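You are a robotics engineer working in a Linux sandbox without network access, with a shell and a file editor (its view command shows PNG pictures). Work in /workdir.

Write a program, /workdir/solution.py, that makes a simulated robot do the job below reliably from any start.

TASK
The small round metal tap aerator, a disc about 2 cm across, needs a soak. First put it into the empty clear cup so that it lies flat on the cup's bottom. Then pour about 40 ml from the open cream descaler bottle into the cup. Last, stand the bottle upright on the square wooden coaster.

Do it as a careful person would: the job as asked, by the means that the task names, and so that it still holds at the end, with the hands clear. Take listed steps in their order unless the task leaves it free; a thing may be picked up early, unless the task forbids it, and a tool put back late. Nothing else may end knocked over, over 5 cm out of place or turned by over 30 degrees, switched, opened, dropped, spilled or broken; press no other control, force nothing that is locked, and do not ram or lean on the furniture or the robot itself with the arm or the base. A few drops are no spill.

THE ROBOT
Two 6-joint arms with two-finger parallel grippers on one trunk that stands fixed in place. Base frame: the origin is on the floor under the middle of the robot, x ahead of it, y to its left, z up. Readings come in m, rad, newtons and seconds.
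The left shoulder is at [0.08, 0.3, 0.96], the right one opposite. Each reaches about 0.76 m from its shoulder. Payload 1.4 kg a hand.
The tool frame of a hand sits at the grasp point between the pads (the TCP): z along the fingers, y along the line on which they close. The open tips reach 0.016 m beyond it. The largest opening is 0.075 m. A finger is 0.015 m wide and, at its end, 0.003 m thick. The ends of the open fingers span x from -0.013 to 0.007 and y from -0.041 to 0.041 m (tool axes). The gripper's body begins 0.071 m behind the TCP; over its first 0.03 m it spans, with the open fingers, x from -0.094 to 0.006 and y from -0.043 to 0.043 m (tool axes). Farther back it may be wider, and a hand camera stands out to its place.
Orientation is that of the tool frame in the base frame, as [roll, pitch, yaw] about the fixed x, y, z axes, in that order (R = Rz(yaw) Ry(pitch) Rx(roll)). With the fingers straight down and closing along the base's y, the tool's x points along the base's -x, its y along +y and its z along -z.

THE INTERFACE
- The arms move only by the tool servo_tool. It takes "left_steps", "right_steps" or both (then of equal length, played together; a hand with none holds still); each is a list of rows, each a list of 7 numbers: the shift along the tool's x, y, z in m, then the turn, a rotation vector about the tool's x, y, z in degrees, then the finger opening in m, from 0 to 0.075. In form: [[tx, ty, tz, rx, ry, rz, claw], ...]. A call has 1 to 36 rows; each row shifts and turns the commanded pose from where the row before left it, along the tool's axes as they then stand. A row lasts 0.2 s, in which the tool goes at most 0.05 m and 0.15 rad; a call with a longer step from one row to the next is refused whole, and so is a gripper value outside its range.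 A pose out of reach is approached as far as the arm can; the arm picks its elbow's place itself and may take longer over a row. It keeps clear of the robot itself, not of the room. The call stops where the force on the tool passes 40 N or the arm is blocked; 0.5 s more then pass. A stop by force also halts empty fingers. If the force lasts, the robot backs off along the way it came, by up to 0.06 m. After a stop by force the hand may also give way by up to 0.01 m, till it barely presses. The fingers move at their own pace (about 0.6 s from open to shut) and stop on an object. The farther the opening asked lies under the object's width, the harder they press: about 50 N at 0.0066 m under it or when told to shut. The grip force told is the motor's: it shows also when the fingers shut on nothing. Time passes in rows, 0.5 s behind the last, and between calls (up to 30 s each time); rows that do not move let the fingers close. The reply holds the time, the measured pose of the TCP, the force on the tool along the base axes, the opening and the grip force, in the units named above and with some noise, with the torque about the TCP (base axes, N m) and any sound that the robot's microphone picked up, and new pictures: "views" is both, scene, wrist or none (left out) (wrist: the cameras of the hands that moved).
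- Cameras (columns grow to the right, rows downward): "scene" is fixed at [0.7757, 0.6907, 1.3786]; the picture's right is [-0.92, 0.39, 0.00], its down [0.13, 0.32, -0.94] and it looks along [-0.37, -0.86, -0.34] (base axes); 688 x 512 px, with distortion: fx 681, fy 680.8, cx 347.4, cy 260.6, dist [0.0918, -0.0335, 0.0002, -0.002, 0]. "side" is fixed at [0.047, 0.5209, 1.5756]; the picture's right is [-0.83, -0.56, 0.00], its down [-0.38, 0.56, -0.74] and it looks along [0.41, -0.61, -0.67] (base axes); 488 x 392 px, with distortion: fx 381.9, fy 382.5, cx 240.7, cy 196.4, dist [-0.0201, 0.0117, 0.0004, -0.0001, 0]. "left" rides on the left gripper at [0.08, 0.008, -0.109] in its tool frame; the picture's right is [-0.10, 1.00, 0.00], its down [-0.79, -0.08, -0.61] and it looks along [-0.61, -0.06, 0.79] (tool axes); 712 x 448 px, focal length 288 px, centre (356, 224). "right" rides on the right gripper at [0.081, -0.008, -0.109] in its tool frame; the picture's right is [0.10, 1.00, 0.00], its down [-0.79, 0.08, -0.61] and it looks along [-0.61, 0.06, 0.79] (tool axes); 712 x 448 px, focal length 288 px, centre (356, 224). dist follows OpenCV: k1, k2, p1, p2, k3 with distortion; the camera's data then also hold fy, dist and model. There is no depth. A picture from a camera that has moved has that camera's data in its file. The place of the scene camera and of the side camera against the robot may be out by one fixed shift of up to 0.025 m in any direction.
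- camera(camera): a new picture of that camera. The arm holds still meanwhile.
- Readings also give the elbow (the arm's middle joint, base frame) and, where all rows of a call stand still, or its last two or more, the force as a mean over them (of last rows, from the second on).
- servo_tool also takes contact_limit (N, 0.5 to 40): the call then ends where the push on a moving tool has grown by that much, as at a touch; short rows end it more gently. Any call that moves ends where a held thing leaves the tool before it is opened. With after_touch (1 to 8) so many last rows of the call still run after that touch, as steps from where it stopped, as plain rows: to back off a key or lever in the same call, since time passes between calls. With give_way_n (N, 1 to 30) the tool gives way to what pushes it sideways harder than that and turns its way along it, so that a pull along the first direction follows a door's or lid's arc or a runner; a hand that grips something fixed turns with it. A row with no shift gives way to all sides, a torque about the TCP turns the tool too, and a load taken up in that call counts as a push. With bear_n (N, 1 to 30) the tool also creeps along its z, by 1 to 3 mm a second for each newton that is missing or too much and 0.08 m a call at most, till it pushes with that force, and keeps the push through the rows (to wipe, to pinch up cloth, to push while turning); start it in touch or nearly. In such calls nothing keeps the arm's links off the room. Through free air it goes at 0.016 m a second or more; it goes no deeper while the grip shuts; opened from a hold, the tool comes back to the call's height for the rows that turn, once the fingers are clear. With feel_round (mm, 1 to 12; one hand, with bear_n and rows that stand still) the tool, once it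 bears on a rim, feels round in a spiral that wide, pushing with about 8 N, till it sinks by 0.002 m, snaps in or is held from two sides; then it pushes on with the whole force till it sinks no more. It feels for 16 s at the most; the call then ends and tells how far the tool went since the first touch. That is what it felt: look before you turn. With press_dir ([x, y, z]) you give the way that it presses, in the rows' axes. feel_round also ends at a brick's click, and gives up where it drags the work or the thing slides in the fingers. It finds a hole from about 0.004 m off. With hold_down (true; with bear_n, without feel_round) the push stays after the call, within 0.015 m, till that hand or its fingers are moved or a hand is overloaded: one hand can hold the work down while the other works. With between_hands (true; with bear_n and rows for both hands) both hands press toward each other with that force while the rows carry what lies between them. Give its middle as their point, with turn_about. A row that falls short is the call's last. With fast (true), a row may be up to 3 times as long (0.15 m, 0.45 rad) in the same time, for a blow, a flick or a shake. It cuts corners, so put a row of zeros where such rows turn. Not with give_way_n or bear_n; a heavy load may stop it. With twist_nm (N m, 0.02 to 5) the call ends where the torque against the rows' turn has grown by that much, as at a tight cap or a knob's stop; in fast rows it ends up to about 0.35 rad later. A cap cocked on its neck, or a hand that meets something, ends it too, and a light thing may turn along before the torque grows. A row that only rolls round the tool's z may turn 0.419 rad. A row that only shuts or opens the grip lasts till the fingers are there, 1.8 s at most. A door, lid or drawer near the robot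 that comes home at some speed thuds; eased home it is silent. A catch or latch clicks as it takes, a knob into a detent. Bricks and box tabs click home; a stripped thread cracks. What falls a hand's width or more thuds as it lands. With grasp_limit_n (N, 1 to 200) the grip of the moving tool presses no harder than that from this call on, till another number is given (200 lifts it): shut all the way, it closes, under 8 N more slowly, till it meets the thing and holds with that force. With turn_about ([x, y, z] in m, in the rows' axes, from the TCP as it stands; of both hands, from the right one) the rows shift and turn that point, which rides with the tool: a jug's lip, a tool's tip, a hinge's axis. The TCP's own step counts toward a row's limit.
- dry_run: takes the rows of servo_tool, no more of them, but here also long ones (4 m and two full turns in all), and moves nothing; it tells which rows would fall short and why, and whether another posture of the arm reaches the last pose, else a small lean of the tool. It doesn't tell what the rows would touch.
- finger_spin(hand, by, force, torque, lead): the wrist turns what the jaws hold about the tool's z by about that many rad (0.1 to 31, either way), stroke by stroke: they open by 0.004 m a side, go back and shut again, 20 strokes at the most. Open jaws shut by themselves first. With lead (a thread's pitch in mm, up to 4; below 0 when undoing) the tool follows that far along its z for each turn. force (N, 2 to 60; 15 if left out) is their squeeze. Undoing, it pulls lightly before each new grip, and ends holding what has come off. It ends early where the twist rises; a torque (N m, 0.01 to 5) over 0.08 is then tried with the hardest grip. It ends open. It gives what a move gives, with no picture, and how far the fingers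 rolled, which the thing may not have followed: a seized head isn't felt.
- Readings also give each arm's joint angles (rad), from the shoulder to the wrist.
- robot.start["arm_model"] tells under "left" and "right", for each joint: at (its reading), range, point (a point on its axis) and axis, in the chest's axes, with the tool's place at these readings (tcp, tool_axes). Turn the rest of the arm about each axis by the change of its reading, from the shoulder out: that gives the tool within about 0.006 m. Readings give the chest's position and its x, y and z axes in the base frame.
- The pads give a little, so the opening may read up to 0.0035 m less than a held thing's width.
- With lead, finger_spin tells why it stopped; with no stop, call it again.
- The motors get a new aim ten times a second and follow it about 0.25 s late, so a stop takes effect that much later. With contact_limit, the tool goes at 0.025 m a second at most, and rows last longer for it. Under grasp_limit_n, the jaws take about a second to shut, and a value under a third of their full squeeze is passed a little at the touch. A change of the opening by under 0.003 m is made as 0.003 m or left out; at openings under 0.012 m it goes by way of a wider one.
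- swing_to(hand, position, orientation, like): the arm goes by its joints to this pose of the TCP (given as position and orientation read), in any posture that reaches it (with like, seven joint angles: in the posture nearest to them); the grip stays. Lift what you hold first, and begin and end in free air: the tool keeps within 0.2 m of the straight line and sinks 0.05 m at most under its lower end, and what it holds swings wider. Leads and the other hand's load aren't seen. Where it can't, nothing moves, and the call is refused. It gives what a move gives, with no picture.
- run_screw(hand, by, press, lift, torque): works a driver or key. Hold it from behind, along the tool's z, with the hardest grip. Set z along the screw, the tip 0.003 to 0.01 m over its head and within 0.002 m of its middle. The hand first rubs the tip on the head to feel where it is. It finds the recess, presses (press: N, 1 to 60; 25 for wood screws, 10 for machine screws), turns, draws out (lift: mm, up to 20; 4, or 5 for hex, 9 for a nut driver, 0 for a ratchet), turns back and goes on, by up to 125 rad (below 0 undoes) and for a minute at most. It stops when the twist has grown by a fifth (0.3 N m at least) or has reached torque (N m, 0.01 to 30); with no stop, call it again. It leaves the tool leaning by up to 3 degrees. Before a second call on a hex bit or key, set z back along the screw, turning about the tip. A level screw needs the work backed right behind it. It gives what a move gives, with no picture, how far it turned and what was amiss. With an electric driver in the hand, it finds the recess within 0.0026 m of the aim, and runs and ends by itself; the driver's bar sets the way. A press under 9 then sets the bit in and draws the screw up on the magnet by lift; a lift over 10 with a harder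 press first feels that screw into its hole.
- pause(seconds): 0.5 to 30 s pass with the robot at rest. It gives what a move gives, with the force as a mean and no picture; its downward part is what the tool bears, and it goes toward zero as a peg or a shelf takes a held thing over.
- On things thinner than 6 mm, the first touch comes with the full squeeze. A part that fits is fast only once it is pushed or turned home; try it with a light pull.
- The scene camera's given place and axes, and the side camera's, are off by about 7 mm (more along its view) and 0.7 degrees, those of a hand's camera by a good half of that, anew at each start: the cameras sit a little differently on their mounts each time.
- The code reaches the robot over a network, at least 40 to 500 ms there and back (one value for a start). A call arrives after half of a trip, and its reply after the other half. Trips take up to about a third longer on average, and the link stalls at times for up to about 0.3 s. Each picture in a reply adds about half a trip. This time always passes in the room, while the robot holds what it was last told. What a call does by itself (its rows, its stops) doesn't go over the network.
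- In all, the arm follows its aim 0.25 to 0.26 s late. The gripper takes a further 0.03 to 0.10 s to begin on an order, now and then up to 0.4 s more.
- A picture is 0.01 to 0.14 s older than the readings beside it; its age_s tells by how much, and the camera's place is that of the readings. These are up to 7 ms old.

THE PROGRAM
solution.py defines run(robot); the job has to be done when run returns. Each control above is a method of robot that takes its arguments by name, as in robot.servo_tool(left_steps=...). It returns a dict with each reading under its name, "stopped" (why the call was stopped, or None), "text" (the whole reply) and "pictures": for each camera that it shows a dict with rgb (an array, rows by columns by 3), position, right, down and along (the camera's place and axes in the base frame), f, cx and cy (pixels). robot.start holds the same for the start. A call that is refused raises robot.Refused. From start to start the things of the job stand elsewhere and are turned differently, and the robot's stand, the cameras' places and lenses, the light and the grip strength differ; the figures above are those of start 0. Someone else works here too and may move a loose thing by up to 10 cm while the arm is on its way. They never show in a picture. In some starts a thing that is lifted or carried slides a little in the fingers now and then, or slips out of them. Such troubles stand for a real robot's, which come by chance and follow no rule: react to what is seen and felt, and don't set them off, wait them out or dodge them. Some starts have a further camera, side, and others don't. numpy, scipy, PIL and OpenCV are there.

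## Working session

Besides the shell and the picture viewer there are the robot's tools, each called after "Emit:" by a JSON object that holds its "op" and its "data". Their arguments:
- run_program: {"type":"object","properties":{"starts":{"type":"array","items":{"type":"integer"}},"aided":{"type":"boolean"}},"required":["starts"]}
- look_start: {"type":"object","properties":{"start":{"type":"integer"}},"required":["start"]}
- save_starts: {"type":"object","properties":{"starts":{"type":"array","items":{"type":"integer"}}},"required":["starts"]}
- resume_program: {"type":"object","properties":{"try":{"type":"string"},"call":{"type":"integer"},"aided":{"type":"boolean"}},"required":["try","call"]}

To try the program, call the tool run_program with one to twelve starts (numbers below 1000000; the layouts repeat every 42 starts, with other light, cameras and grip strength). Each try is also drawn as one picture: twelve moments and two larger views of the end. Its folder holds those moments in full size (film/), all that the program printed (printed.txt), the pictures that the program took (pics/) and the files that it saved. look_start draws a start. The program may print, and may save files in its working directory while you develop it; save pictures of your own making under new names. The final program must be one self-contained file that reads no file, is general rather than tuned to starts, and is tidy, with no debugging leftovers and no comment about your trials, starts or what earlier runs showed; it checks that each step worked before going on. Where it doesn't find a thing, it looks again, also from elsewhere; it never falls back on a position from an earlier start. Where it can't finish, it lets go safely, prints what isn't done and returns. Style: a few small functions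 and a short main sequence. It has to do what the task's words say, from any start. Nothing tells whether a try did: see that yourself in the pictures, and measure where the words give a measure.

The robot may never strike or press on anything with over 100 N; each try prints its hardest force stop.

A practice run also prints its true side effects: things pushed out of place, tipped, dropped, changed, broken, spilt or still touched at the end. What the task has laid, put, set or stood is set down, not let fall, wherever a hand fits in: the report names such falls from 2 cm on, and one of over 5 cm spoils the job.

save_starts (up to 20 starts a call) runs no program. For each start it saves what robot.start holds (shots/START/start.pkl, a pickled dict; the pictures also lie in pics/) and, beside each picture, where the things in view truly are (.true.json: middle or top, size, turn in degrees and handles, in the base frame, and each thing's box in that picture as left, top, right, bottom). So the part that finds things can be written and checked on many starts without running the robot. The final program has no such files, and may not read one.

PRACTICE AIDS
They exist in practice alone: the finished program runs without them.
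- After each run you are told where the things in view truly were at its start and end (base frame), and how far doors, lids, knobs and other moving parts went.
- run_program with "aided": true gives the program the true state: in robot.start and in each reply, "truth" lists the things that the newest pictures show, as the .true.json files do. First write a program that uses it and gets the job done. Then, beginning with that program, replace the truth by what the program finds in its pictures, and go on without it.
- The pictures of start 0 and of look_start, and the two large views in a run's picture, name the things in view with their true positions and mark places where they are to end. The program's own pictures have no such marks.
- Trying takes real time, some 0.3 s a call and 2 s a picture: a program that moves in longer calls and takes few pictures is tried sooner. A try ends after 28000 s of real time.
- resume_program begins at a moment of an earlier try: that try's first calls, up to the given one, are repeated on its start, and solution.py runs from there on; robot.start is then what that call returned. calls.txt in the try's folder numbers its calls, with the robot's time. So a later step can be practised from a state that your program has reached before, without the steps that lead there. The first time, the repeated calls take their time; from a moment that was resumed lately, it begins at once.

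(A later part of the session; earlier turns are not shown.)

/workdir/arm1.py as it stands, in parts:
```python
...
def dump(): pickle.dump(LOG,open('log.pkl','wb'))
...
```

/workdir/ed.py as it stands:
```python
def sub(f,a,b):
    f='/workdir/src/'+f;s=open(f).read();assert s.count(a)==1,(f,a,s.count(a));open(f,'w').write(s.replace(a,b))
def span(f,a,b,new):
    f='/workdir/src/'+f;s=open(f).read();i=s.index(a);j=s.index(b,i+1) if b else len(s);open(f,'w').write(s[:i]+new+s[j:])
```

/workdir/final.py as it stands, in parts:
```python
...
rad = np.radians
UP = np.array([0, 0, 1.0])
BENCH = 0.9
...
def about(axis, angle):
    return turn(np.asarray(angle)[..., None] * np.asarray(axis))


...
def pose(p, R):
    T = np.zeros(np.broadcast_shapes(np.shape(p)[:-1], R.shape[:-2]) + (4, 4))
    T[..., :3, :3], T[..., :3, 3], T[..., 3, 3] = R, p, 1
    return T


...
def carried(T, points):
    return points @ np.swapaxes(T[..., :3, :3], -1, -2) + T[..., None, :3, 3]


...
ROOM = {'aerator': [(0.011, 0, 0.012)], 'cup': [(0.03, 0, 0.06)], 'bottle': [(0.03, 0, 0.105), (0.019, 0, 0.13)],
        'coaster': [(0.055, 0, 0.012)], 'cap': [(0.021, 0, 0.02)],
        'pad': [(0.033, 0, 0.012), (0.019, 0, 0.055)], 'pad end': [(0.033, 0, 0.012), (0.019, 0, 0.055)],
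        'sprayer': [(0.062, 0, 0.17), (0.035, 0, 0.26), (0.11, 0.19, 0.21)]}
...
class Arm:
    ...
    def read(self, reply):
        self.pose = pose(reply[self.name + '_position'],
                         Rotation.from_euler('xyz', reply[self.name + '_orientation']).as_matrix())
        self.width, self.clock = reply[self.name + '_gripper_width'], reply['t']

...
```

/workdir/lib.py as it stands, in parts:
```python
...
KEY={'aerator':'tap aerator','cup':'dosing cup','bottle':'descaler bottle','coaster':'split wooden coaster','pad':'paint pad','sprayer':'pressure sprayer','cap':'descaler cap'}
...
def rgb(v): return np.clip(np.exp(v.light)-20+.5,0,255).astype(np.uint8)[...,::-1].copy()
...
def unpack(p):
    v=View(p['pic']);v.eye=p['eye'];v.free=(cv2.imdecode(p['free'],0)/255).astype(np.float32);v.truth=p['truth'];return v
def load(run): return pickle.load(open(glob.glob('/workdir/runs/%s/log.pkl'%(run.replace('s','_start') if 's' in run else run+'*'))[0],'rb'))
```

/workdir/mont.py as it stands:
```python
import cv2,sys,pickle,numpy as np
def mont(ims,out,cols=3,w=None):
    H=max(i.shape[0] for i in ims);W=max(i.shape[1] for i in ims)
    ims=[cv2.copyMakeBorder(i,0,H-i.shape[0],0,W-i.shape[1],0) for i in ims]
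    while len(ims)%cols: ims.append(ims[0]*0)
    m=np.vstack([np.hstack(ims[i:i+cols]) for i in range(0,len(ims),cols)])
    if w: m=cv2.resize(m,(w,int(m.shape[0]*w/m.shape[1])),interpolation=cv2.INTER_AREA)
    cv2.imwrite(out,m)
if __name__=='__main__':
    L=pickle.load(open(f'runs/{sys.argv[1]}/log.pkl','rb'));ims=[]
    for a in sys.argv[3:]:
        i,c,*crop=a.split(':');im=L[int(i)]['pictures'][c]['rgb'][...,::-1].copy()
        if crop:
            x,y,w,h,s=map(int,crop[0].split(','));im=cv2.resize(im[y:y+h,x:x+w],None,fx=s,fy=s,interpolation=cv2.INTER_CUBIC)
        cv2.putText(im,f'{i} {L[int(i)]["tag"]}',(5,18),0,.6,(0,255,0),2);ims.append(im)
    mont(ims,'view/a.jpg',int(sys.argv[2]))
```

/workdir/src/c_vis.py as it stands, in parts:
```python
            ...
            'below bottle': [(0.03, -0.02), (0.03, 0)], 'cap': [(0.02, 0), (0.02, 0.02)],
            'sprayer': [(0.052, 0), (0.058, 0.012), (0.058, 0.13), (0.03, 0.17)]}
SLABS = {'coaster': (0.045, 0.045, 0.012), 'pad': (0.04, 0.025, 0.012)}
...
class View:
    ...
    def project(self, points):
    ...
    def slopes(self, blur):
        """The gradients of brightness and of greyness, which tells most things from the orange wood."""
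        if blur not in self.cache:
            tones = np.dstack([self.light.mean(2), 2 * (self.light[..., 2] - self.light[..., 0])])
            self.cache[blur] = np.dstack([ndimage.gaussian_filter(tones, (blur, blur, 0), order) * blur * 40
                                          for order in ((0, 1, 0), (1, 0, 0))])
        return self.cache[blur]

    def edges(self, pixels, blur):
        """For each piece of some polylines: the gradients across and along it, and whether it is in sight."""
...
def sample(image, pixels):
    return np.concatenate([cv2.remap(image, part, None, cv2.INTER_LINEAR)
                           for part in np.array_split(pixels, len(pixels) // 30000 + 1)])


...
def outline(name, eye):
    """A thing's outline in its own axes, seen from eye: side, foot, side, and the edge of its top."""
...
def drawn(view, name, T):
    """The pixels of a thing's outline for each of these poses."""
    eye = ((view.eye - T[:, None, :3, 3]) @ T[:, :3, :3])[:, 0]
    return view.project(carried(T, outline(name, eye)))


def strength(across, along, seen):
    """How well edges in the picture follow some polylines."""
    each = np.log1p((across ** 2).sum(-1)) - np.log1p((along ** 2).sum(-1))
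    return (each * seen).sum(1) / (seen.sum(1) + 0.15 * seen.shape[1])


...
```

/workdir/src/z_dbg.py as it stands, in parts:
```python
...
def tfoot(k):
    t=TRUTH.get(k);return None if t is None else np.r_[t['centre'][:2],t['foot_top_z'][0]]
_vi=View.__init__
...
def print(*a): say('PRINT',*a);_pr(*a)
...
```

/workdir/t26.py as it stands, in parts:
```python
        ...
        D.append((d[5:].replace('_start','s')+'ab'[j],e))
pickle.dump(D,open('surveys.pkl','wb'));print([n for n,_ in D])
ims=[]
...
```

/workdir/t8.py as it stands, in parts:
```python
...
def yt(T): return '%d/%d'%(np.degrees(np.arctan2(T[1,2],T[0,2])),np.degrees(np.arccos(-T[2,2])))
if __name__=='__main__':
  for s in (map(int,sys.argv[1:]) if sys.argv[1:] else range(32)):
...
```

View /workdir/view/a.jpg

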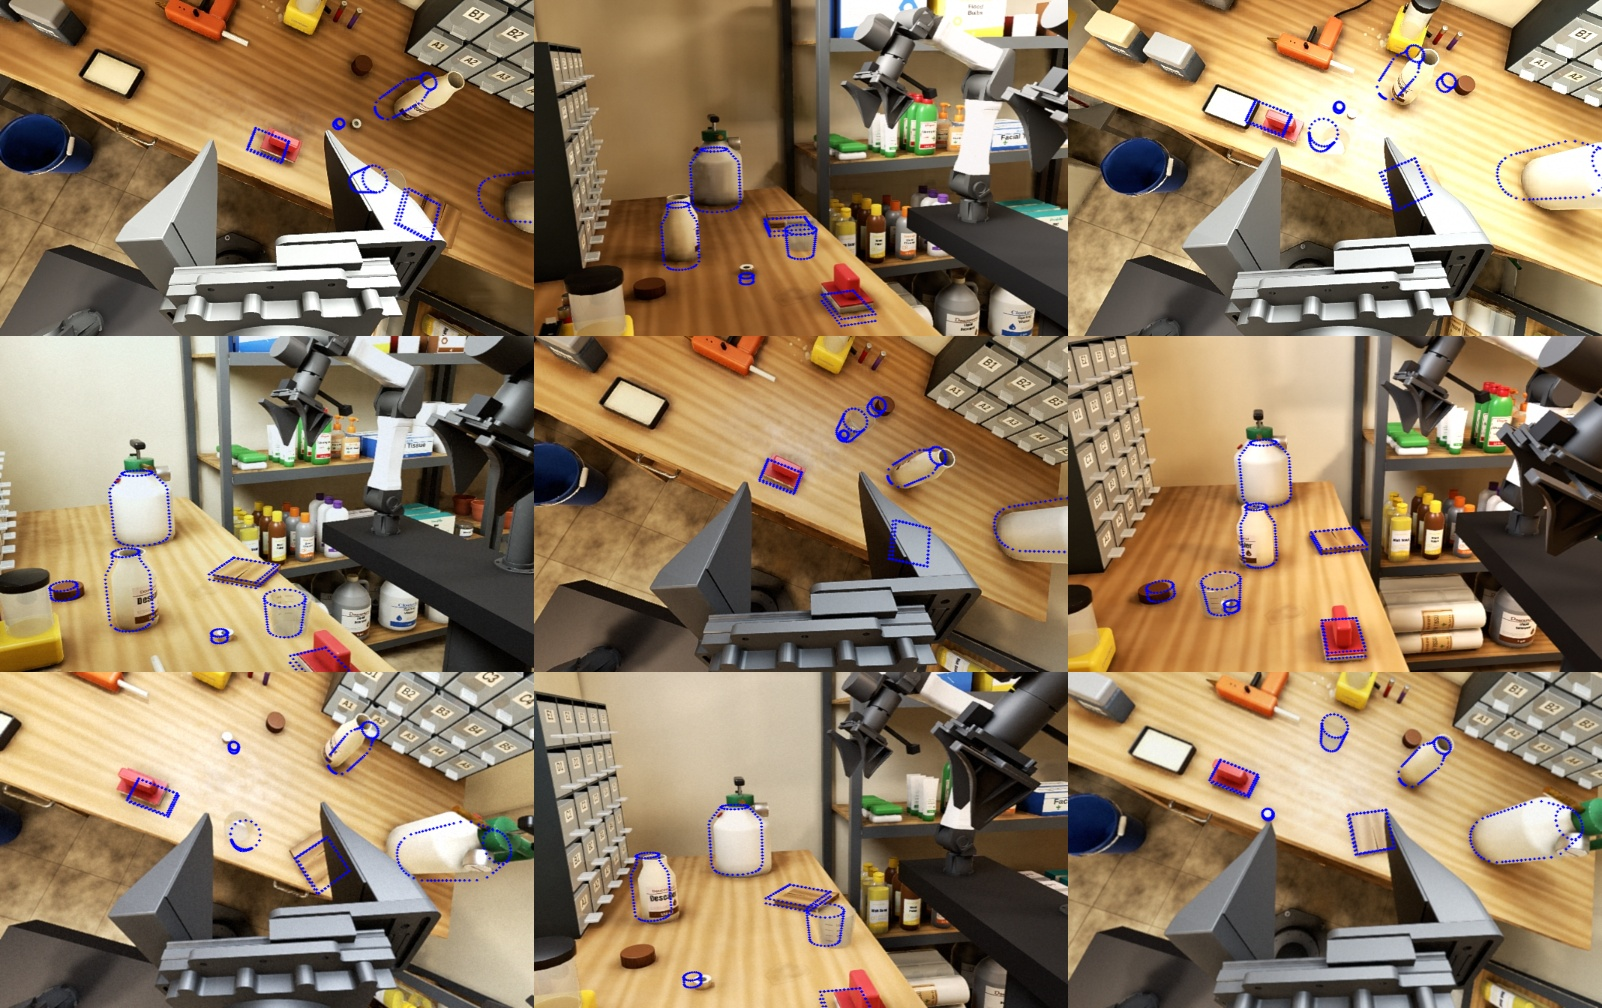

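```bash
cd /workdir; python3 - <<'E'
from ed import *
sub('c_vis.py',"[(0.052, 0), (0.058, 0.012), (0.058, 0.13), (0.03, 0.17)]","[(0.056, 0), (0.062, 0.01), (0.062, 0.13), (0.03, 0.17)]")
E
cat > t27.py <<'E'
from lib import *
CELL=.005
GRID=np.stack(np.meshgrid(np.arange(.33,.9,CELL),np.arange(-.66,.48,CELL),[BENCH],indexing='ij'),-1)[:,:,0]
def feats(view,name):
    stride=1 if name in('aerator',) else 1
    G=GRID[::stride,::stride];P=G.reshape(-1,3)
    ok=sample(view.free,view.project(P+ROOM[name][0][2]/2*UP)[:,None])[:,0]>0
    out=np.zeros((len(P),5),np.float32)
    if not ok.any(): return out.reshape(G.shape[:2]+(5,))
    blur=1.2 if view.focal[0]<450 else 2
    yaws={'coaster':np.arange(0,90,11.25),'pad':np.arange(0,180,30)}.get(name,[0])
    best=None
    for yaw in yaws:
        px=drawn(view,name,pose(P[ok],about(UP,rad(yaw))))
        s=strength(*view.edges(px,blur*(1.5 if name in SLABS or name=='sprayer' else 1)))
        if best is None: best,bp,by=s,px,np.zeros(len(s))
        else: m=s>best;best[m]=s[m];bp[m]=px[m];by[m]=yaw
    c=bp.mean(1,keepdims=True);bp=bp[:,::2]
    d=sample(view.light,c+.7*(bp-c))-sample(view.light,c+1.35*(bp-c));seen=sample(view.free,c+1.35*(bp-c))*sample(view.free,c+.7*(bp-c))
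    f=lambda x,sc:(np.tanh(x/sc)*seen).mean(1)
    out[ok]=np.stack([best,f(d[...,2]-d[...,0],.1),f(d[...,0]-d[...,1],.3),f(-d.mean(-1),.3),by],-1)
    return out.reshape(G.shape[:2]+(5,))
if __name__=='__main__':
  D=pickle.load(open('surveys.pkl','rb'));os.makedirs('/tmp/fe',exist_ok=True)
  for n,e in D[int(sys.argv[1])::2]:
    if os.path.exists('/tmp/fe/%s.npz'%n): continue
    t0=time.time();V=[unpack(p) for p in e['views']]
    np.savez('/tmp/fe/%s.npz'%n,**{k:np.array([feats(v,k) for v in V],np.float16) for k in KEY});print(n,time.time()-t0,flush=True)
E
export OMP_NUM_THREADS=1; (timeout 570 python3 t27.py 0 & timeout 570 python3 t27.py 1; wait) | tail -3
```

```text
014s5a 52.239593267440796
014s8a 48.91954231262207
014s8b 49.2707576751709
```

```bash
cd /workdir; cat > t28.py <<'E'
from t27 import *
D=pickle.load(open('surveys.pkl','rb'))
def mix(k,f):
    tone={'pad':f[...,2],'cap':f[...,3],'coaster':0*f[...,0]}.get(k,f[...,1])
    return f[...,0],tone
R={k:[] for k in KEY}
for n,e in D:
    F=np.load('/tmp/fe/%s.npz'%n)
    for k in KEY:
        if k not in e['truth']: continue
        f=F[k].astype(np.float32);d=np.linalg.norm(GRID[...,:2]-e['truth'][k]['centre'][:2],axis=-1)
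        row=[]
        for vi in range(len(f)):
            ed,tone=mix(k,f[vi]);s=ed+tone
            i=np.where(d<.06,s,-9).argmax();j=np.where(d>.09,s,-9).argmax()
            row.append((ed.flat[i],tone.flat[i],ed.flat[j],tone.flat[j],*(GRID.reshape(-1,3)[i,:2]-e['truth'][k]['centre'][:2])*1e3))
        R[k].append(row+[[np.nan]*6]*(6-len(row)))
for k in KEY:
    A=np.array(R[k]);print(k)
    for vi in range(6):
        a=A[:,vi];a=a[~np.isnan(a[:,0])];win=a[:,0]+a[:,1]>a[:,2]+a[:,3]
        print('  v%d win %2d/%d true %s false %s  rms %s'%(vi,win.sum(),len(a),np.median(a[:,:2],0).round(1),np.median(a[:,2:4],0).round(1),np.sqrt((a[win,4:]**2).mean(0)).round() if win.any() else ''))
E
python3 t28.py
```

```text
aerator
  v0 win 11/14 true [2.  0.8] false [1.3 0.8]  rms [16. 23.]
  v1 win  9/14 true [1.9 0.4] false [1.3 0.6]  rms [21. 13.]
  v2 win  7/14 true [1.8 0.6] false [1.6 0.8]  rms [ 6. 15.]
  v3 win  8/14 true [2.  0.3] false [1.3 0.7]  rms [15. 18.]
  v4 win  5/14 true [2.  0.5] false [1.6 0.8]  rms [13.  5.]
  v5 win  6/14 true [1.6 0.8] false [1.9 0.7]  rms [ 5. 15.]
cup
  v0 win  3/14 true [1.1 0.6] false [1.6 0.8]  rms [29. 14.]
  v1 win  5/14 true [1.1 0.7] false [1.6 0.4]  rms [20. 27.]
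  v2 win  0/14 true [1.  0.5] false [1.6 0.8]  rms 
  v3 win  3/14 true [1.  0.4] false [1.6 0.5]  rms [26. 20.]
  v4 win  8/14 true [1.8 0.7] false [1.8 0.5]  rms [11. 19.]
  v5 win  2/14 true [1.4 0.4] false [1.9 0.8]  rms [ 2. 10.]
bottle
  v0 win 10/14 true [2.  0.7] false [1.7 0.4]  rms [13. 25.]
  v1 win  5/14 true [1.4 0.2] false [1.7 0.4]  rms [23. 31.]
  v2 win 10/14 true [1.8 0.6] false [1.7 0.3]  rms [30. 11.]
  v3 win  4/14 true [1.2 0.3] false [1.5 0.3]  rms [27. 10.]
  v4 win 14/14 true [2.4 0.8] false [1.5 0.4]  rms [10. 21.]
  v5 win  9/14 true [2.  0.3] false [1.5 0.7]  rms [ 6. 14.]
coaster
  v0 win  0/14 true [1.3 0. ] false [2.8 0. ]  rms 
  v1 win  1/14 true [1.8 0. ] false [2.7 0. ]  rms [24. 31.]
  v2 win  0/14 true [1.3 0. ] false [2.6 0. ]  rms 
  v3 win  0/14 true [1.2 0. ] false [2.3 0. ]  rms 
  v4 win  5/14 true [1.9 0. ] false [2.1 0. ]  rms [12.  6.]
  v5 win  0/14 true [1.7 0. ] false [2.1 0. ]  rms 
pad
  v0 win  9/14 true [1.8 0.8] false [ 2.6 -0. ]  rms [ 9. 21.]
  v1 win  8/14 true [1.8 0.9] false [2.5 0.4]  rms [26. 18.]
  v2 win  2/14 true [1.4 0. ] false [1.8 0.5]  rms [18. 48.]
  v3 win  1/14 true [1.9 0.8] false [2.5 0.6]  rms [25. 39.]
  v4 win 10/14 true [2.1 0.8] false [2.2 0.3]  rms [ 9. 16.]
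  v5 win 14/14 true [2.2 0.9] false [ 2.6 -0.1]  rms [ 8. 11.]
sprayer
  v0 win  9/14 true [1.9 0.5] false [1.9 0.1]  rms [13. 19.]
  v1 win 11/14 true [1.7 0.7] false [1.3 0.7]  rms [19. 20.]
  v2 win 11/14 true [2.3 0.5] false [1.9 0.2]  rms [21. 23.]
  v3 win 12/14 true [1.6 0.4] false [1.  0.3]  rms [26. 10.]
  v4 win 12/14 true [1.9 0.7] false [1.1 0.6]  rms [13. 12.]
  v5 win  5/14 true [0.5 0.3] false [1.4 0.4]  rms [ 6. 28.]
cap
  v0 win  4/5 true [2.2 0.6] false [2.1 0.6]  rms [20. 32.]
  v1 win  2/5 true [1.8 0.6] false [1.4 0.7]  rms [29. 15.]
  v2 win  3/5 true [2.  0.5] false [2.1 0.6]  rms [20. 19.]
  v3 win  4/5 true [2.2 0.7] false [1.4 0.7]  rms [40. 20.]
  v4 win  5/5 true [2.3 0.7] false [1.5 0.5]  rms [10. 12.]
  v5 win  1/5 true [1.9 0.5] false [2.  0.8]  rms [10.  0.]
```

```bash
cd /workdir; cat > t29.py <<'E'
from t27 import *
TONES=np.array([[1/3,1/3,1/3],[-1,0,1],[1,-1.6,.6]],np.float32)
def tints(view):
    tones=cv2.GaussianBlur(view.light,(0,0),.7)@TONES.T
    px=view.project(GRID[10:90:2,50:190:2]);wood=np.median(sample(tones,px)[sample(view.free,px)>.9],0)
    small=cv2.resize(tones,None,fx=.25,fy=.25,interpolation=cv2.INTER_AREA)
    for blur in (12,7,7):
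        w=np.exp(-(((small-wood)/[.4,.15,.06])**2).sum(-1,keepdims=True)/2).astype(np.float32)
        wood=(cv2.GaussianBlur(small*w,(0,0),blur)+.02*wood)/(cv2.GaussianBlur(w,(0,0),blur)[...,None]+.02)
    return tones-cv2.resize(wood,tones.shape[1::-1])
if __name__=='__main__':
  D=dict(pickle.load(open('surveys.pkl','rb')));ims=[]
  for n,k in(('013s1a',0),('013s3a',0),('014s16a',3),('013s1a',4)):
    v=unpack(D[n]['views'][k]);t=tints(v)
    for im in(rgb(v),np.clip(128+t[...,1]*300,0,255),np.clip(128+t[...,2]*400,0,255)):
        im=im.astype(np.uint8);im=np.dstack([im]*3) if im.ndim==2 else im;ims.append(cv2.resize(im,(534,336),interpolation=cv2.INTER_AREA))
  mont(ims,'view/a.jpg',3)
E
python3 t29.py
```

```text
(no output)
```

View /workdir/view/a.jpg

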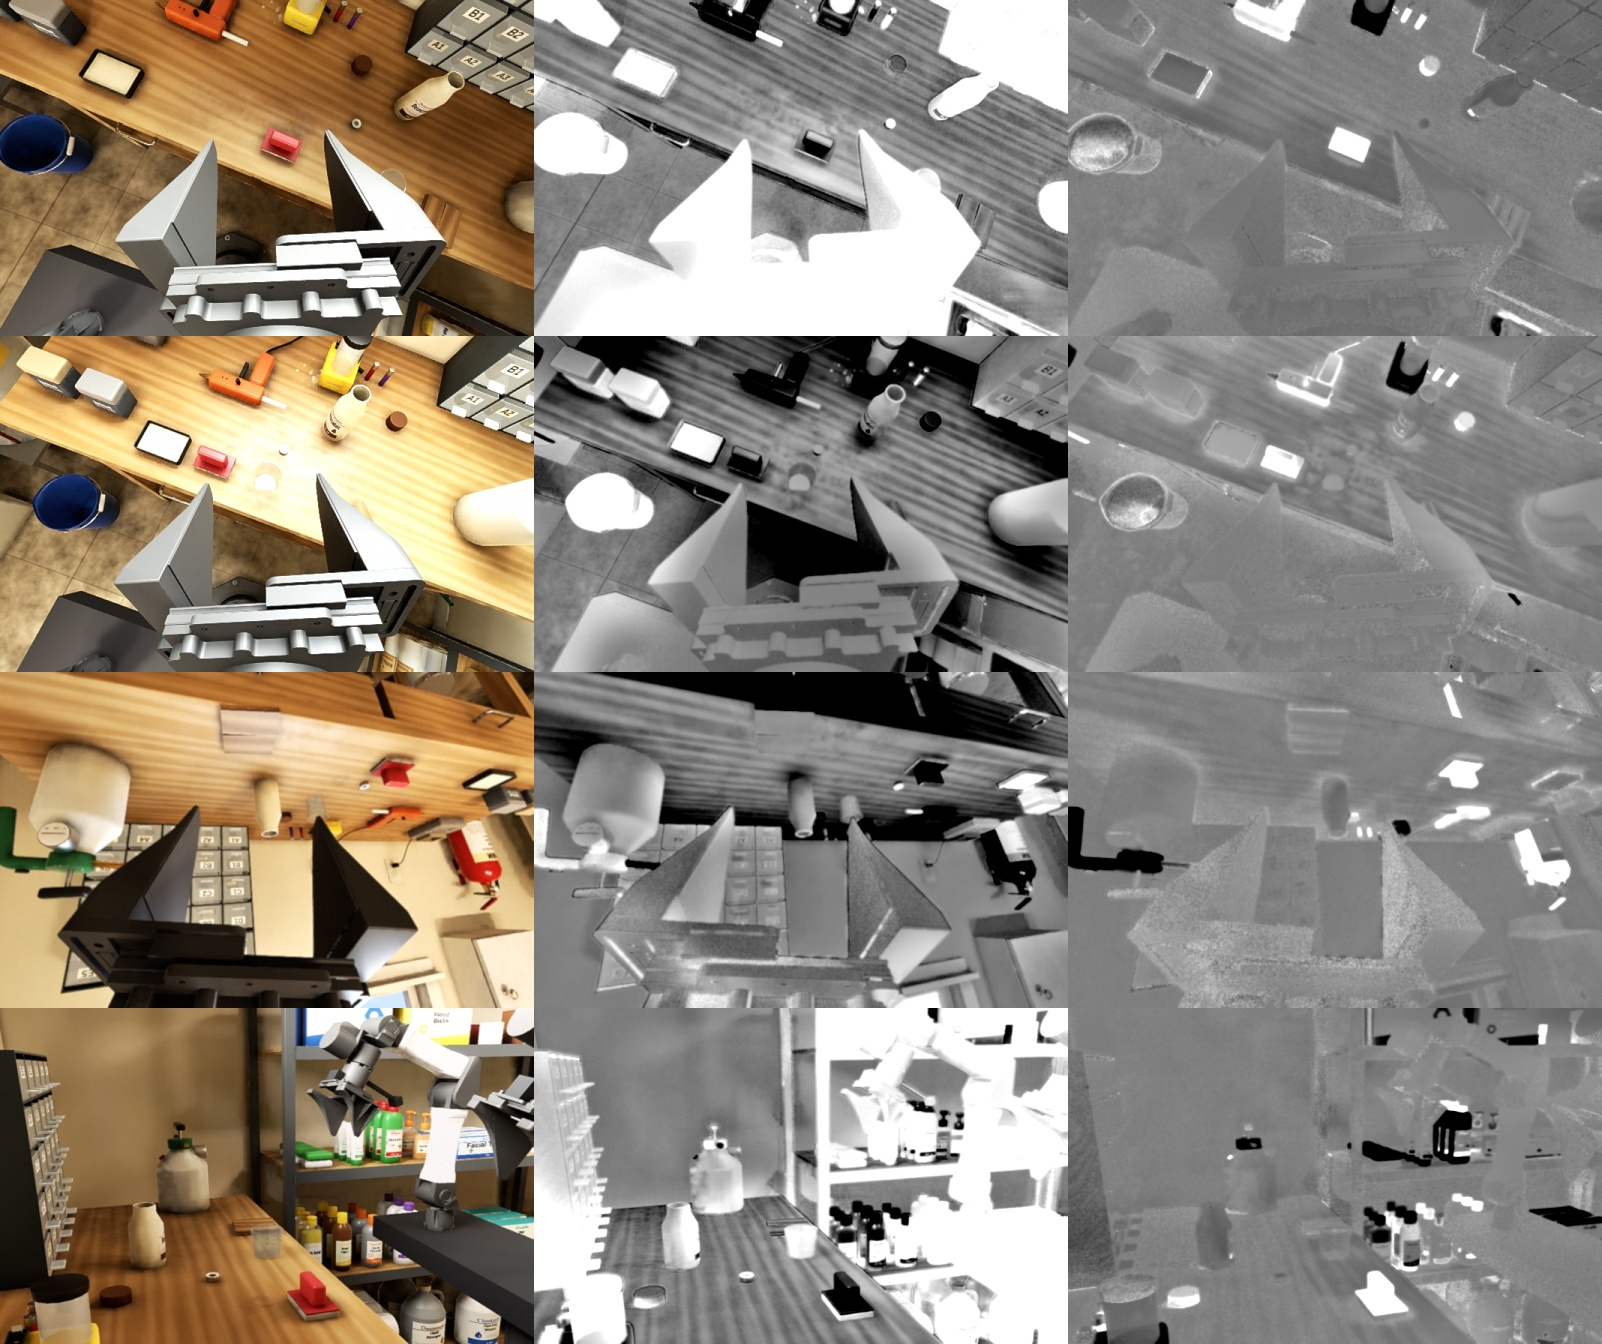

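```bash
cd /workdir; cat > t29.py <<'E'
from t27 import *
TONES=np.array([[-1,0,1],[1,-1.6,.6]],np.float32)
def tints(view):
    light=cv2.GaussianBlur(view.light,(0,0),.8);bright=light[...,1];tones=light@TONES.T
    px=view.project(GRID[14:90,50:190]);ok=sample(view.free,px)>.9
    b=sample(bright,px)[ok];t=sample(tones,px)[ok]
    parts=np.array_split(b.argsort(),12);B=np.array([np.median(b[p]) for p in parts]);T=np.array([np.median(t[p],0) for p in parts])
    return np.dstack([tones[...,i]-np.interp(bright,B,T[:,i]) for i in (0,1)])
if __name__=='__main__':
  D=dict(pickle.load(open('surveys.pkl','rb')));ims=[]
  for n,k in(('013s1a',0),('013s3a',0),('014s16a',3),('013s1a',4),('013s3a',1),('013s3a',2),('014s4a',1),('014s4a',5),('013s13a',2)):
    v=unpack(D[n]['views'][k]);t=tints(v)
    im=np.dstack([np.clip(100+t[...,0]*500,0,255)]*2+[np.clip(100+t[...,0]*500+np.clip(t[...,1]-.02,0,1)*1500,0,255)]).astype(np.uint8);ims.append(cv2.resize(im,(534,336),interpolation=cv2.INTER_AREA))
  mont(ims,'view/a.jpg',3)
E
python3 t29.py
```

```text
(no output)
```

View /workdir/view/a.jpg

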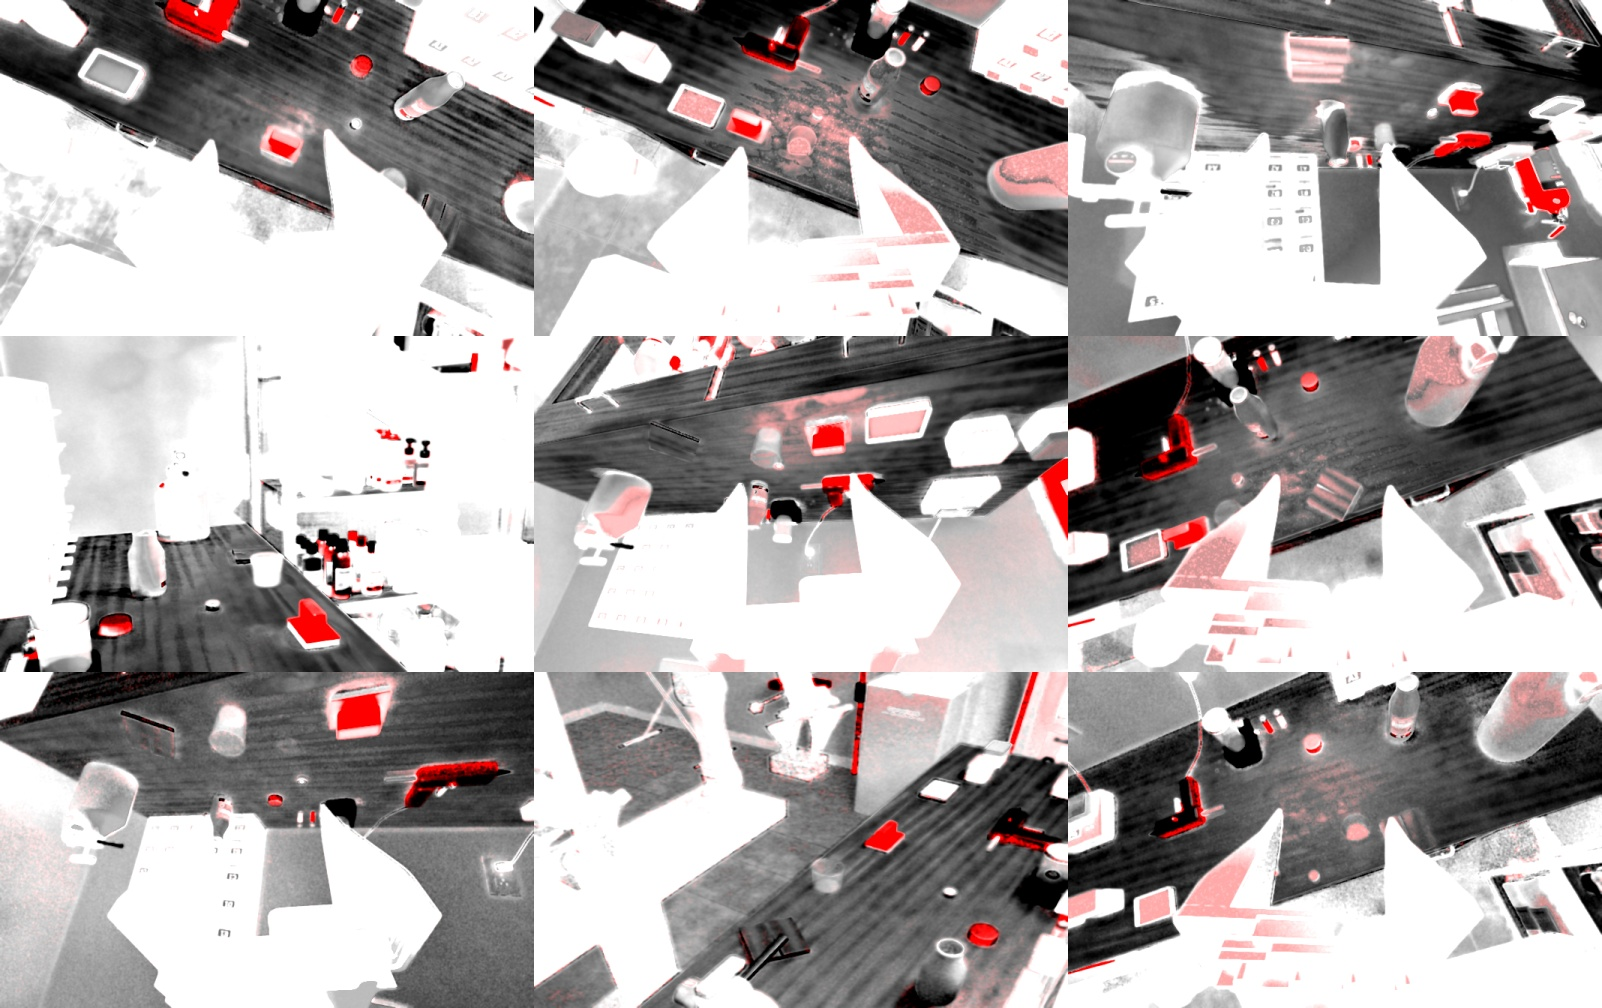

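```bash
cd /workdir; cat > t27.py <<'E'
from lib import *
CELL=.005
GRID=np.stack(np.meshgrid(np.arange(.34,.9,CELL),np.arange(-.64,.44,CELL),[BENCH],indexing='ij'),-1)[:,:,0]
SPINS={'coaster':np.arange(0,90,15),'pad':np.arange(0,180,45)}
TONES=np.float32([[1,1,1],[-8,0,8],[-8,-5,8],[8,-13,5]])
FN='1 edge weak dB dG dP dR aB aG aP aR in_sp out_sp in_busy out_busy out_wood in_wood'.split()
def cues(view,name,T,wood):
    eye=((view.eye-T[:,None,:3,3])@T[:,:3,:3])[:,0]
    line=outline(name,eye);line=line[:,np.linspace(0,line.shape[1]-1,25).round().astype(int)] if name not in SLABS else line[:,41::2]
    px=view.project(carried(T,line));blur=1.3 if view.focal[0]<450 else 2.2
    across,along,seen=view.edges(px,blur)
    e=np.tanh((np.log1p((across**2).sum(-1))-np.log1p((along**2).sum(-1)))/1.5)*seen
    keep=e.mean(1)>.2;e,px=e[keep],px[keep]
    if not keep.any(): return keep,np.zeros((0,len(FN)))
    c=px.mean(1,keepdims=True);I,O=c+.6*(px-c),c+1.4*(px-c);light=cv2.GaussianBlur(view.light,(0,0),.8)@TONES.T
    a,b=sample(light,I),sample(light,O);s=(sample(view.free,I)*sample(view.free,O))[...,None];d=np.tanh(a-b)*s
    sl=np.tanh(np.linalg.norm(view.slopes(blur),axis=-1)/3)
    sp=lambda x:np.tanh(abs(x-x.mean(1,keepdims=True)).mean((1,2)))
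    wd=lambda x:np.exp(-(((x-wood)/[2,2,1.5,.5])**2).sum(-1)/2).mean(1)
    F=np.column_stack([np.ones(len(e)),e.mean(1),np.sort(e.reshape(len(e),4,-1).mean(2),1)[:,0],d.mean(1),abs(d).mean(1),sp(a),sp(b),sample(sl,I).mean(1),sample(sl,O).mean(1),wd(b),wd(a)])
    return keep,F
def feats(view,name):
    P=GRID.reshape(-1,3);ok=np.flatnonzero(sample(view.free,view.project(P+ROOM[name][0][2]/2*UP)[:,None])[:,0]>0);I=[np.zeros((0,2),int)];FF=[np.zeros((0,len(FN)))]
    px=view.project(GRID[14:90:2,50:190:2]);wood=np.median(sample(view.light,px)[sample(view.free,px)>.9],0)@TONES.T
    for j,yaw in enumerate(SPINS.get(name,[0])):
        if not len(ok): break
        keep,F=cues(view,name,pose(P[ok],about(UP,rad(yaw))),wood);I.append(np.c_[ok[keep],np.full(keep.sum(),j)]);FF.append(F)
    return np.concatenate(I).astype(np.int32),np.concatenate(FF).astype(np.float16)
if __name__=='__main__':
  D=pickle.load(open('surveys.pkl','rb'));os.makedirs('/tmp/fe',exist_ok=True)
  for n,e in D[int(sys.argv[1])::2]:
    if os.path.exists('/tmp/fe/%s.pkl'%n): continue
    t0=time.time();V=[unpack(p) for p in e['views']];R={k:[feats(v,k) for v in V] for k in KEY}
    pickle.dump(R,open('/tmp/fe/%s.pkl'%n,'wb'));print(n,time.time()-t0,{k:len(R[k][0][0]) for k in R},flush=True)
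E
rm -rf /tmp/fe; export OMP_NUM_THREADS=1; (timeout 570 python3 t27.py 0 & timeout 570 python3 t27.py 1; wait) | tail -2
cat > t28.py <<'E'
from t27 import *
from scipy.optimize import minimize
from scipy.special import logsumexp
D=[(n,e['truth']) for n,e in pickle.load(open('surveys.pkl','rb'))];FE={n:pickle.load(open('/tmp/fe/%s.pkl'%n,'rb')) for n,_ in D}
P=GRID.reshape(-1,3)
def tpos(t,k,n):
    if k in t: return np.array(t[k]['centre'][:2])
def usable(t,k): return k in t and t[k]['foot_top_z'][0]<.902+.012*(k=='bottle') and t[k]['tilt']<10 and not(k=='aerator' and np.linalg.norm(np.subtract(t[k]['centre'],t['cup']['centre'])[:2])<.025)
def bags(k,use):
    B=[]
    for n,t in D:
        if not usable(t,k): continue
        for I,F in FE[n][k]:
            d=np.linalg.norm(P[I[:,0],:2]-tpos(t,k,n),axis=1);F=F[:,use].astype(np.float32)
            B.append((F[d<.055],F[d>.075]))
    return B
def train(k,use,w0=None):
    B=bags(k,use);w=np.zeros(len(use));w[:2]=[-8,10]
    if k!='coaster':
        j=FN.index({'pad':'dR','cap':'dR'}.get(k,'dG'))
        if j in use: w[use.index(j)]=4
    H=[np.zeros(0,int)]*len(B)
    for it in range(4):
        H=[np.union1d(h,(N@w).argsort()[-150:]) for h,(_,N) in zip(H,B)];S=[(A[(A@w).argsort()[-60:]],N[h]) for h,(A,N) in zip(H,B)]
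        def loss(w):
            L,g=.03*(w[1:]**2).sum(),.06*w*(np.arange(len(w))>0)
            for A,N in S:
                a,n=A@w,N@w;ln=logsumexp(np.r_[0,n]);L+=ln;g=g+np.exp(n-ln)@N
                if len(A):
                    j=a.argmax();p=1/(1+np.exp(-a[j]));L-=np.log(.03+p);g=g-p*(1-p)/(.03+p)*A[j]
            return L,g
        r=minimize(loss,w,jac=True,method='L-BFGS-B',options=dict(maxiter=60));w=r.x
    return w,r.fun
def spread(m,sig):
    x=np.arange(-14,15)*CELL;s=-(x/sig)**2/2
    return ndimage.grey_dilation(ndimage.grey_dilation(m,structure=s[:,None]),structure=s[None])
def fused(n,k,w,use,sig=.018,floor=-4):
    tot=0
    for I,F in FE[n][k]:
        m=np.full(len(P),floor,np.float32);np.maximum.at(m,I[:,0],(F[:,use].astype(np.float32)@w).clip(max=4));tot=tot+spread(m.reshape(GRID.shape[:2]),sig)-floor
    return tot
def report(k,w,use):
    o=[]
    for n,t in D:
        if not usable(t,k): continue
        m=fused(n,k,w,use).ravel();d=np.linalg.norm(P[:,:2]-tpos(t,k,n),axis=1);i=np.where(d<.05,m,-9).argmax()
        o.append((m[i],m[d>.09].max(),d[i]*1e3))
    o=np.array(o);print('   true',np.sort(o[:,0]).round()[:6],'false',np.sort(o[:,1]).round()[-4:],'margin',np.sort(o[:,0]-o[:,1]).round()[:5],'err',np.sort(o[:,2]).round()[-5:],flush=True)
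if __name__=='__main__':
  use=[FN.index(x) for x in sys.argv[1:]] or list(range(len(FN)));print([FN[i] for i in use]);W={}
  for k in KEY:
    w,l=train(k,use);W[k]=w;print(k,'%.0f'%l,w.round(0));report(k,w,use)
  pickle.dump(W,open('/tmp/w.pkl','wb'))
E
timeout 500 python3 t28.py
```

```text
014s8a 17.10154128074646 {'aerator': 1310, 'cup': 1989, 'bottle': 1240, 'coaster': 6069, 'pad': 4699, 'sprayer': 725, 'cap': 1434}
014s8b 16.497018814086914 {'aerator': 1306, 'cup': 2061, 'bottle': 1295, 'coaster': 6124, 'pad': 4896, 'sprayer': 778, 'cap': 1497}
['1', 'edge', 'weak', 'dB', 'dG', 'dP', 'dR', 'aB', 'aG', 'aP', 'aR', 'in_sp', 'out_sp', 'in_busy', 'out_busy', 'out_wood', 'in_wood']
aerator 73 [-16.  10.   5.   3.   0.   2.  -1.  -5.   8.   1.   1.   5.  -9.   1.  -0.   4.  -7.]
   true [19. 21. 23. 28. 28. 29.] false [4. 4. 5. 8.] margin [14. 17. 20. 22. 25.] err [13. 14. 14. 20. 24.]
cup 110 [ -8.  14.   7.  -4.   1.   3.  -1. -11.   0.   9.   5.  -9.  -4.  -0.  -6.   1.  -0.]
   true [11. 17. 19. 20. 20. 20.] false [5. 6. 7. 7.] margin [10. 11. 14. 15. 17.] err [12. 12. 13. 14. 22.]
bottle 128 [-23.  16.   9.   0.   1.   2.  -5.   4.  -1.   4.  -6.   1.   3.  -2.  -4.  12.   1.]
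   true [14. 18. 19. 19. 19. 21.] false [ 9. 10. 10. 12.] margin [ 9. 11. 11. 12. 14.] err [10. 21. 23. 25. 41.]
coaster 284 [-22.   0.   0.  -0.  -0.  -0.  -0.  -0.  -0.  -0.   0.  -0.  -0.  -0.  -0.   0.   0.]
   true [0. 0. 0. 0. 0. 0.] false [0. 0. 0. 0.] margin [0. 0. 0. 0. 0.] err [49. 49. 49. 50. 50.]
pad 138 [-20.  10.  -1.  -3.  -4.  -3.  10.   1.   2. -10.   8.  -1.  -4.   4.  -9.  -3.  -2.]
   true [12. 12. 19. 21. 21. 21.] false [4. 4. 5. 7.] margin [ 5.  7. 17. 17. 17.] err [14. 15. 15. 24. 26.]
sprayer 136 [-26.  19.   5.   7.   3.   7.  -2.  -5.   3.   4.  -3.   6.  10.  -7.  -3.  -4.   4.]
   true [ 8. 15. 15. 16. 16. 16.] false [6. 7. 7. 8.] margin [ 5.  9. 10. 11. 11.] err [19. 22. 25. 25. 34.]
cap 38 [-10.   8.   6.   2.  -4.   5.   3.   4.  -5.   2.   4.   5.  -2.  -7.  -2.   1.  -3.]
   true [21. 22. 22. 32. 35.] false [ 4.  6.  7. 10.] margin [12. 16. 18. 28. 29.] err [ 5.  7. 10. 15. 21.]
```

```bash
cd /workdir; python3 - <<'E'
s=open('t28.py').read()
s=s.replace("    H=[np.zeros","    else: w[0]=-12;w[use.index(FN.index('out_wood'))]=6;w[use.index(FN.index('aG'))]=-4;w[2]=6\n    H=[np.zeros")
s=s.replace("L-=np.log(.03+p);g=g-p*(1-p)/(.03+p)*A[j]","c=[1e-4,1e-3,.01,.02][it];L-=np.log(c+p);g=g-p*(1-p)/(c+p)*A[j]")
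open('t28.py','w').write(s)
E
export OMP_NUM_THREADS=1; (timeout 500 python3 t28.py | grep -A1 coaster > /tmp/a) & timeout 500 python3 t28.py 1 edge weak dB dP dR aB aG in_sp out_wood; wait; cat /tmp/a
```

```text
['1', 'edge', 'weak', 'dB', 'dP', 'dR', 'aB', 'aG', 'in_sp', 'out_wood']
aerator 87 [-22.  16.   6.   4.   3.  -1.  -7.   9.   5.   3.]
   true [15. 20. 24. 25. 26. 27.] false [4. 5. 7. 8.] margin [11. 16. 17. 21. 22.] err [13. 13. 16. 18. 24.]
cup 130 [-10.  13.   9.  -5.   8.   1. -14.   2.  -8.   2.]
   true [ 8. 14. 17. 17. 19. 19.] false [5. 5. 6. 7.] margin [ 6.  8. 15. 15. 15.] err [12. 12. 13. 14. 22.]
bottle 146 [-22.  15.  10.   1.   2.  -3.   5.  -1.  -0.  11.]
   true [11. 18. 19. 19. 20. 21.] false [10. 11. 12. 12.] margin [ 8.  9. 10. 11. 14.] err [20. 21. 21. 25. 28.]
coaster 301 [-20.   7. -11.  -5.   1.   9.  -1.   1. -12.   9.]
   true [0. 0. 0. 0. 0. 3.] false [2. 3. 3. 3.] margin [-3. -2. -1. -1. -1.] err [42. 49. 49. 49. 50.]
pad 176 [-18. -20.   5.  -7.  -2.  16. -10.  -6.  15.   2.]
   true [ 8. 14. 15. 15. 18. 19.] false [6. 6. 6. 8.] margin [ 4.  9.  9.  9. 11.] err [28. 28. 33. 35. 36.]
sprayer 162 [-19.  20.  -1.  13.   7.   2.  -9.  -0.   9.  -4.]
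   true [ 6. 10. 11. 14. 15. 16.] false [7. 8. 8. 9.] margin [2. 8. 9. 9. 9.] err [15. 15. 15. 21. 23.]
cap 47 [-18.   6.   9.   2.   4.   8.   6.  -4.   2.   3.]
   true [20. 20. 20. 27. 32.] false [5. 7. 7. 9.] margin [11. 12. 15. 23. 26.] err [ 5.  7. 11. 16. 27.]
coaster 263 [-29.   6.   2.  -0.  -9.   4.  10.  -1.   0.  -4.   5. -15.   2.   6.   9.   3.  13.]
   true [ 0.  5.  9. 11. 11. 11.] false [5. 5. 6. 6.] margin [-2.  1.  4. 10. 10.] err [18. 18. 18. 39. 50.]
```

```bash
cd /workdir; python3 - <<'E'
from lib import *
D=pickle.load(open('surveys.pkl','rb'));ims=[]
for n,e in D:
    if n[-1]=='b' or n in('013s4a','013s2a'): continue
    c=np.array(e['truth']['coaster']['centre']);g=np.stack(np.meshgrid(np.linspace(.1,-.1,130),np.linspace(.1,-.1,130),[.006],indexing='ij'),-1)[:,:,0]+c
    for p in e['views']:
        v=unpack(p);ims.append(sample(rgb(v),v.project(g)))
mont(ims,'view/a.jpg',12)
E
```

```text
(no output)
```

View /workdir/view/a.jpg

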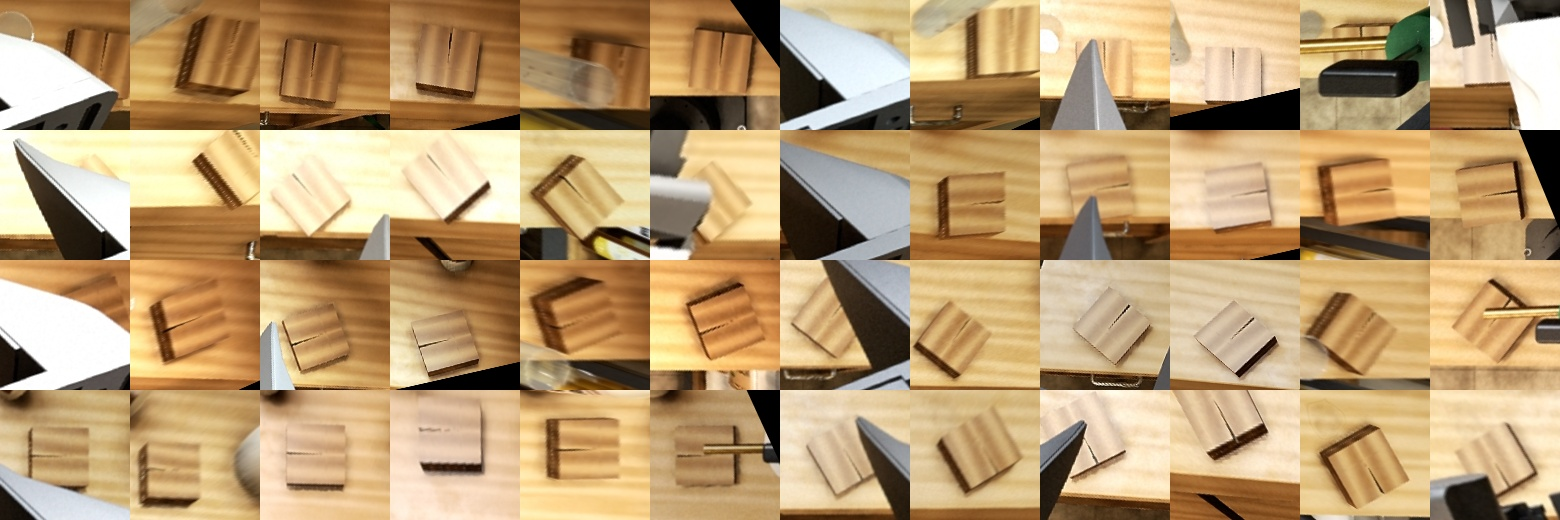

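```bash
cd /workdir; cat > t30.py <<'E'
from t27 import *
D=pickle.load(open('surveys.pkl','rb'));P=GRID.reshape(-1,3)
def spread(m,sig=.018):
    x=np.arange(-14,15)*CELL;s=-(x/sig)**2/2
    return ndimage.grey_dilation(ndimage.grey_dilation(m,structure=s[None,:,None]),structure=s[None,None])
YW=rad(np.arange(0,360,15))
def box_mean(view,image,height,*boxes):
    flat=sample(image.astype(np.float32),view.project(GRID+height*UP))
    k=np.stack(np.meshgrid(*[np.arange(-14,15)*CELL]*2,[0],indexing='ij'),-1)[:,:,0]
    out=[]
    for R in about(UP,YW):
        q=(k@R)[...,:2];K=0
        for sign,(cx,hx,hy) in zip((1,-1),boxes): K=K+sign*((np.array([hx,hy])-abs(q-[cx,0]))/CELL+.5).clip(0,1).prod(-1)
        out.append(cv2.filter2D(flat,-1,np.float32(K/K.sum()),borderType=cv2.BORDER_CONSTANT))
    return np.array(out)
def coaster_parts(view,th=.3):
    L=view.light;size=int(view.focal[0]/25)*2+1;cl=cv2.morphologyEx(L,cv2.MORPH_CLOSE,np.ones((size,size)))
    px=view.project(GRID[14:90:2,50:190:2]);wood=np.median(sample(L,px)[sample(view.free,px)>.9],0)
    d=(L-wood)@np.float32([[1,1,1],[-8,-5,10],[12,-19,7]]).T
    woody=np.exp(-((d/[2,2,1])**2).sum(-1)/2)*view.free
    dark=np.tanh(((cl-L)[...,1]/th)**2)*view.free
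    g=L[...,2]-L[...,0];brown=(g<-.25)
    dark=cv2.GaussianBlur(dark*brown,(0,0),view.focal[0]/300)
    split=box_mean(view,dark,.012,(.022,.018,.004));top=box_mean(view,dark,.012,(0,.037,.037),(.022,.018,.004))
    side=box_mean(view,dark,.006,(0,.05,.05),(0,.04,.04));ring=box_mean(view,dark,0,(0,.065,.065),(0,.054,.054))
    return np.float16([split,top,side,ring,box_mean(view,woody,.012,(0,.04,.04)),box_mean(view,woody,0,(0,.065,.065),(0,.054,.054))])
def pad_map(view):
    red=((view.light@np.float32([1,-2,1])-.15)/.25).clip(0,1)*view.free
    return 8*(box_mean(view,red,.015,(0,.04,.025))-box_mean(view,red,.015,(0,.065,.05),(0,.045,.03))).clip(0)
def show(k,R):
    o=np.array(R);print(k,'true',np.sort(o[:,0]).round(1)[:5],'false',np.sort(o[:,1]).round(1)[-4:],'margin',np.sort(o[:,0]-o[:,1]).round(1)[:5],'err',np.sort(o[:,2]).round()[-4:],'yaw',np.sort(o[:,3]).round()[-3:],flush=True)
def judge(tot,t,mod):
    m=tot.max(0).ravel();d=np.linalg.norm(P[:,:2]-t['centre'][:2],axis=1);i=np.where(d<.05,m,-9).argmax()
    y=np.degrees(YW[tot.reshape(len(YW),-1)[:,i].argmax()]);return m[i],m[d>.09].max(),d[i]*1e3,abs((y-t['yaw']+mod/2)%mod-mod/2)
if __name__=='__main__':
  R={}
  for n,e in D:
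    V=[unpack(p) for p in e['views']];t=e['truth']
    R.setdefault('pad',[]).append(judge(sum(spread(pad_map(v)) for v in V),t['pad'],180))
    C=[coaster_parts(v).astype(np.float32) for v in V]
    for nm,f in dict(a=lambda s,tp,sd,r,wi,wo:(8*(s-tp).clip(0)+15*(sd-(tp+r)/2).clip(0))*wi*wo,
                     b=lambda s,tp,sd,r,wi,wo:(25*np.sqrt((s-tp).clip(0)*(sd-(tp+r)/2).clip(0)))*wi,
                     c=lambda s,tp,sd,r,wi,wo:(25*np.sqrt((s-2*tp).clip(0)*(sd-(tp+r)).clip(0)))*wi,
                     d=lambda s,tp,sd,r,wi,wo:(8*(s-2*tp)+20*(sd-tp-r)).clip(0)*wi).items():
        R.setdefault(nm,[]).append(judge(sum(spread(f(*c)) for c in C),t['coaster'],90))
  for k in R: show(k,R[k])
E
time python3 t30.py
```

```text
pad true [20.1 25.4 25.5 27.4 28.1] false [11.8 12.2 12.5 12.8] margin [11.1 12.7 12.9 19.1 20.9] err [13. 15. 20. 26.] yaw [0. 0. 1.]
a true [ 6.   7.7  9.4 10.9 11. ] false [16.7 17.8 18.1 18.7] margin [-9.2 -6.5 -5.2 -5.1 -1.8] err [14. 14. 37. 49.] yaw [8. 8. 8.]
b true [ 7.7 11.  18.3 18.4 18.8] false [20.4 20.9 23.5 23.6] margin [-13.2  -4.7  -4.3  -3.8  -2.1] err [23. 24. 27. 37.] yaw [7. 8. 8.]
c true [1.  1.2 1.6 2.  2.2] false [3.4 3.6 4.5 5.1] margin [-2.1 -2.  -0.8 -0.7 -0.7] err [32. 32. 34. 48.] yaw [7. 7. 7.]
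d true [1.3 1.7 2.5 2.9 4.4] false [6.3 6.5 6.7 9.5] margin [-4.9 -4.8 -3.8 -0.9 -0.6] err [26. 29. 31. 31.] yaw [7. 7. 7.]
real	0m43.478s
user	0m43.111s
sys	0m0.378s
```

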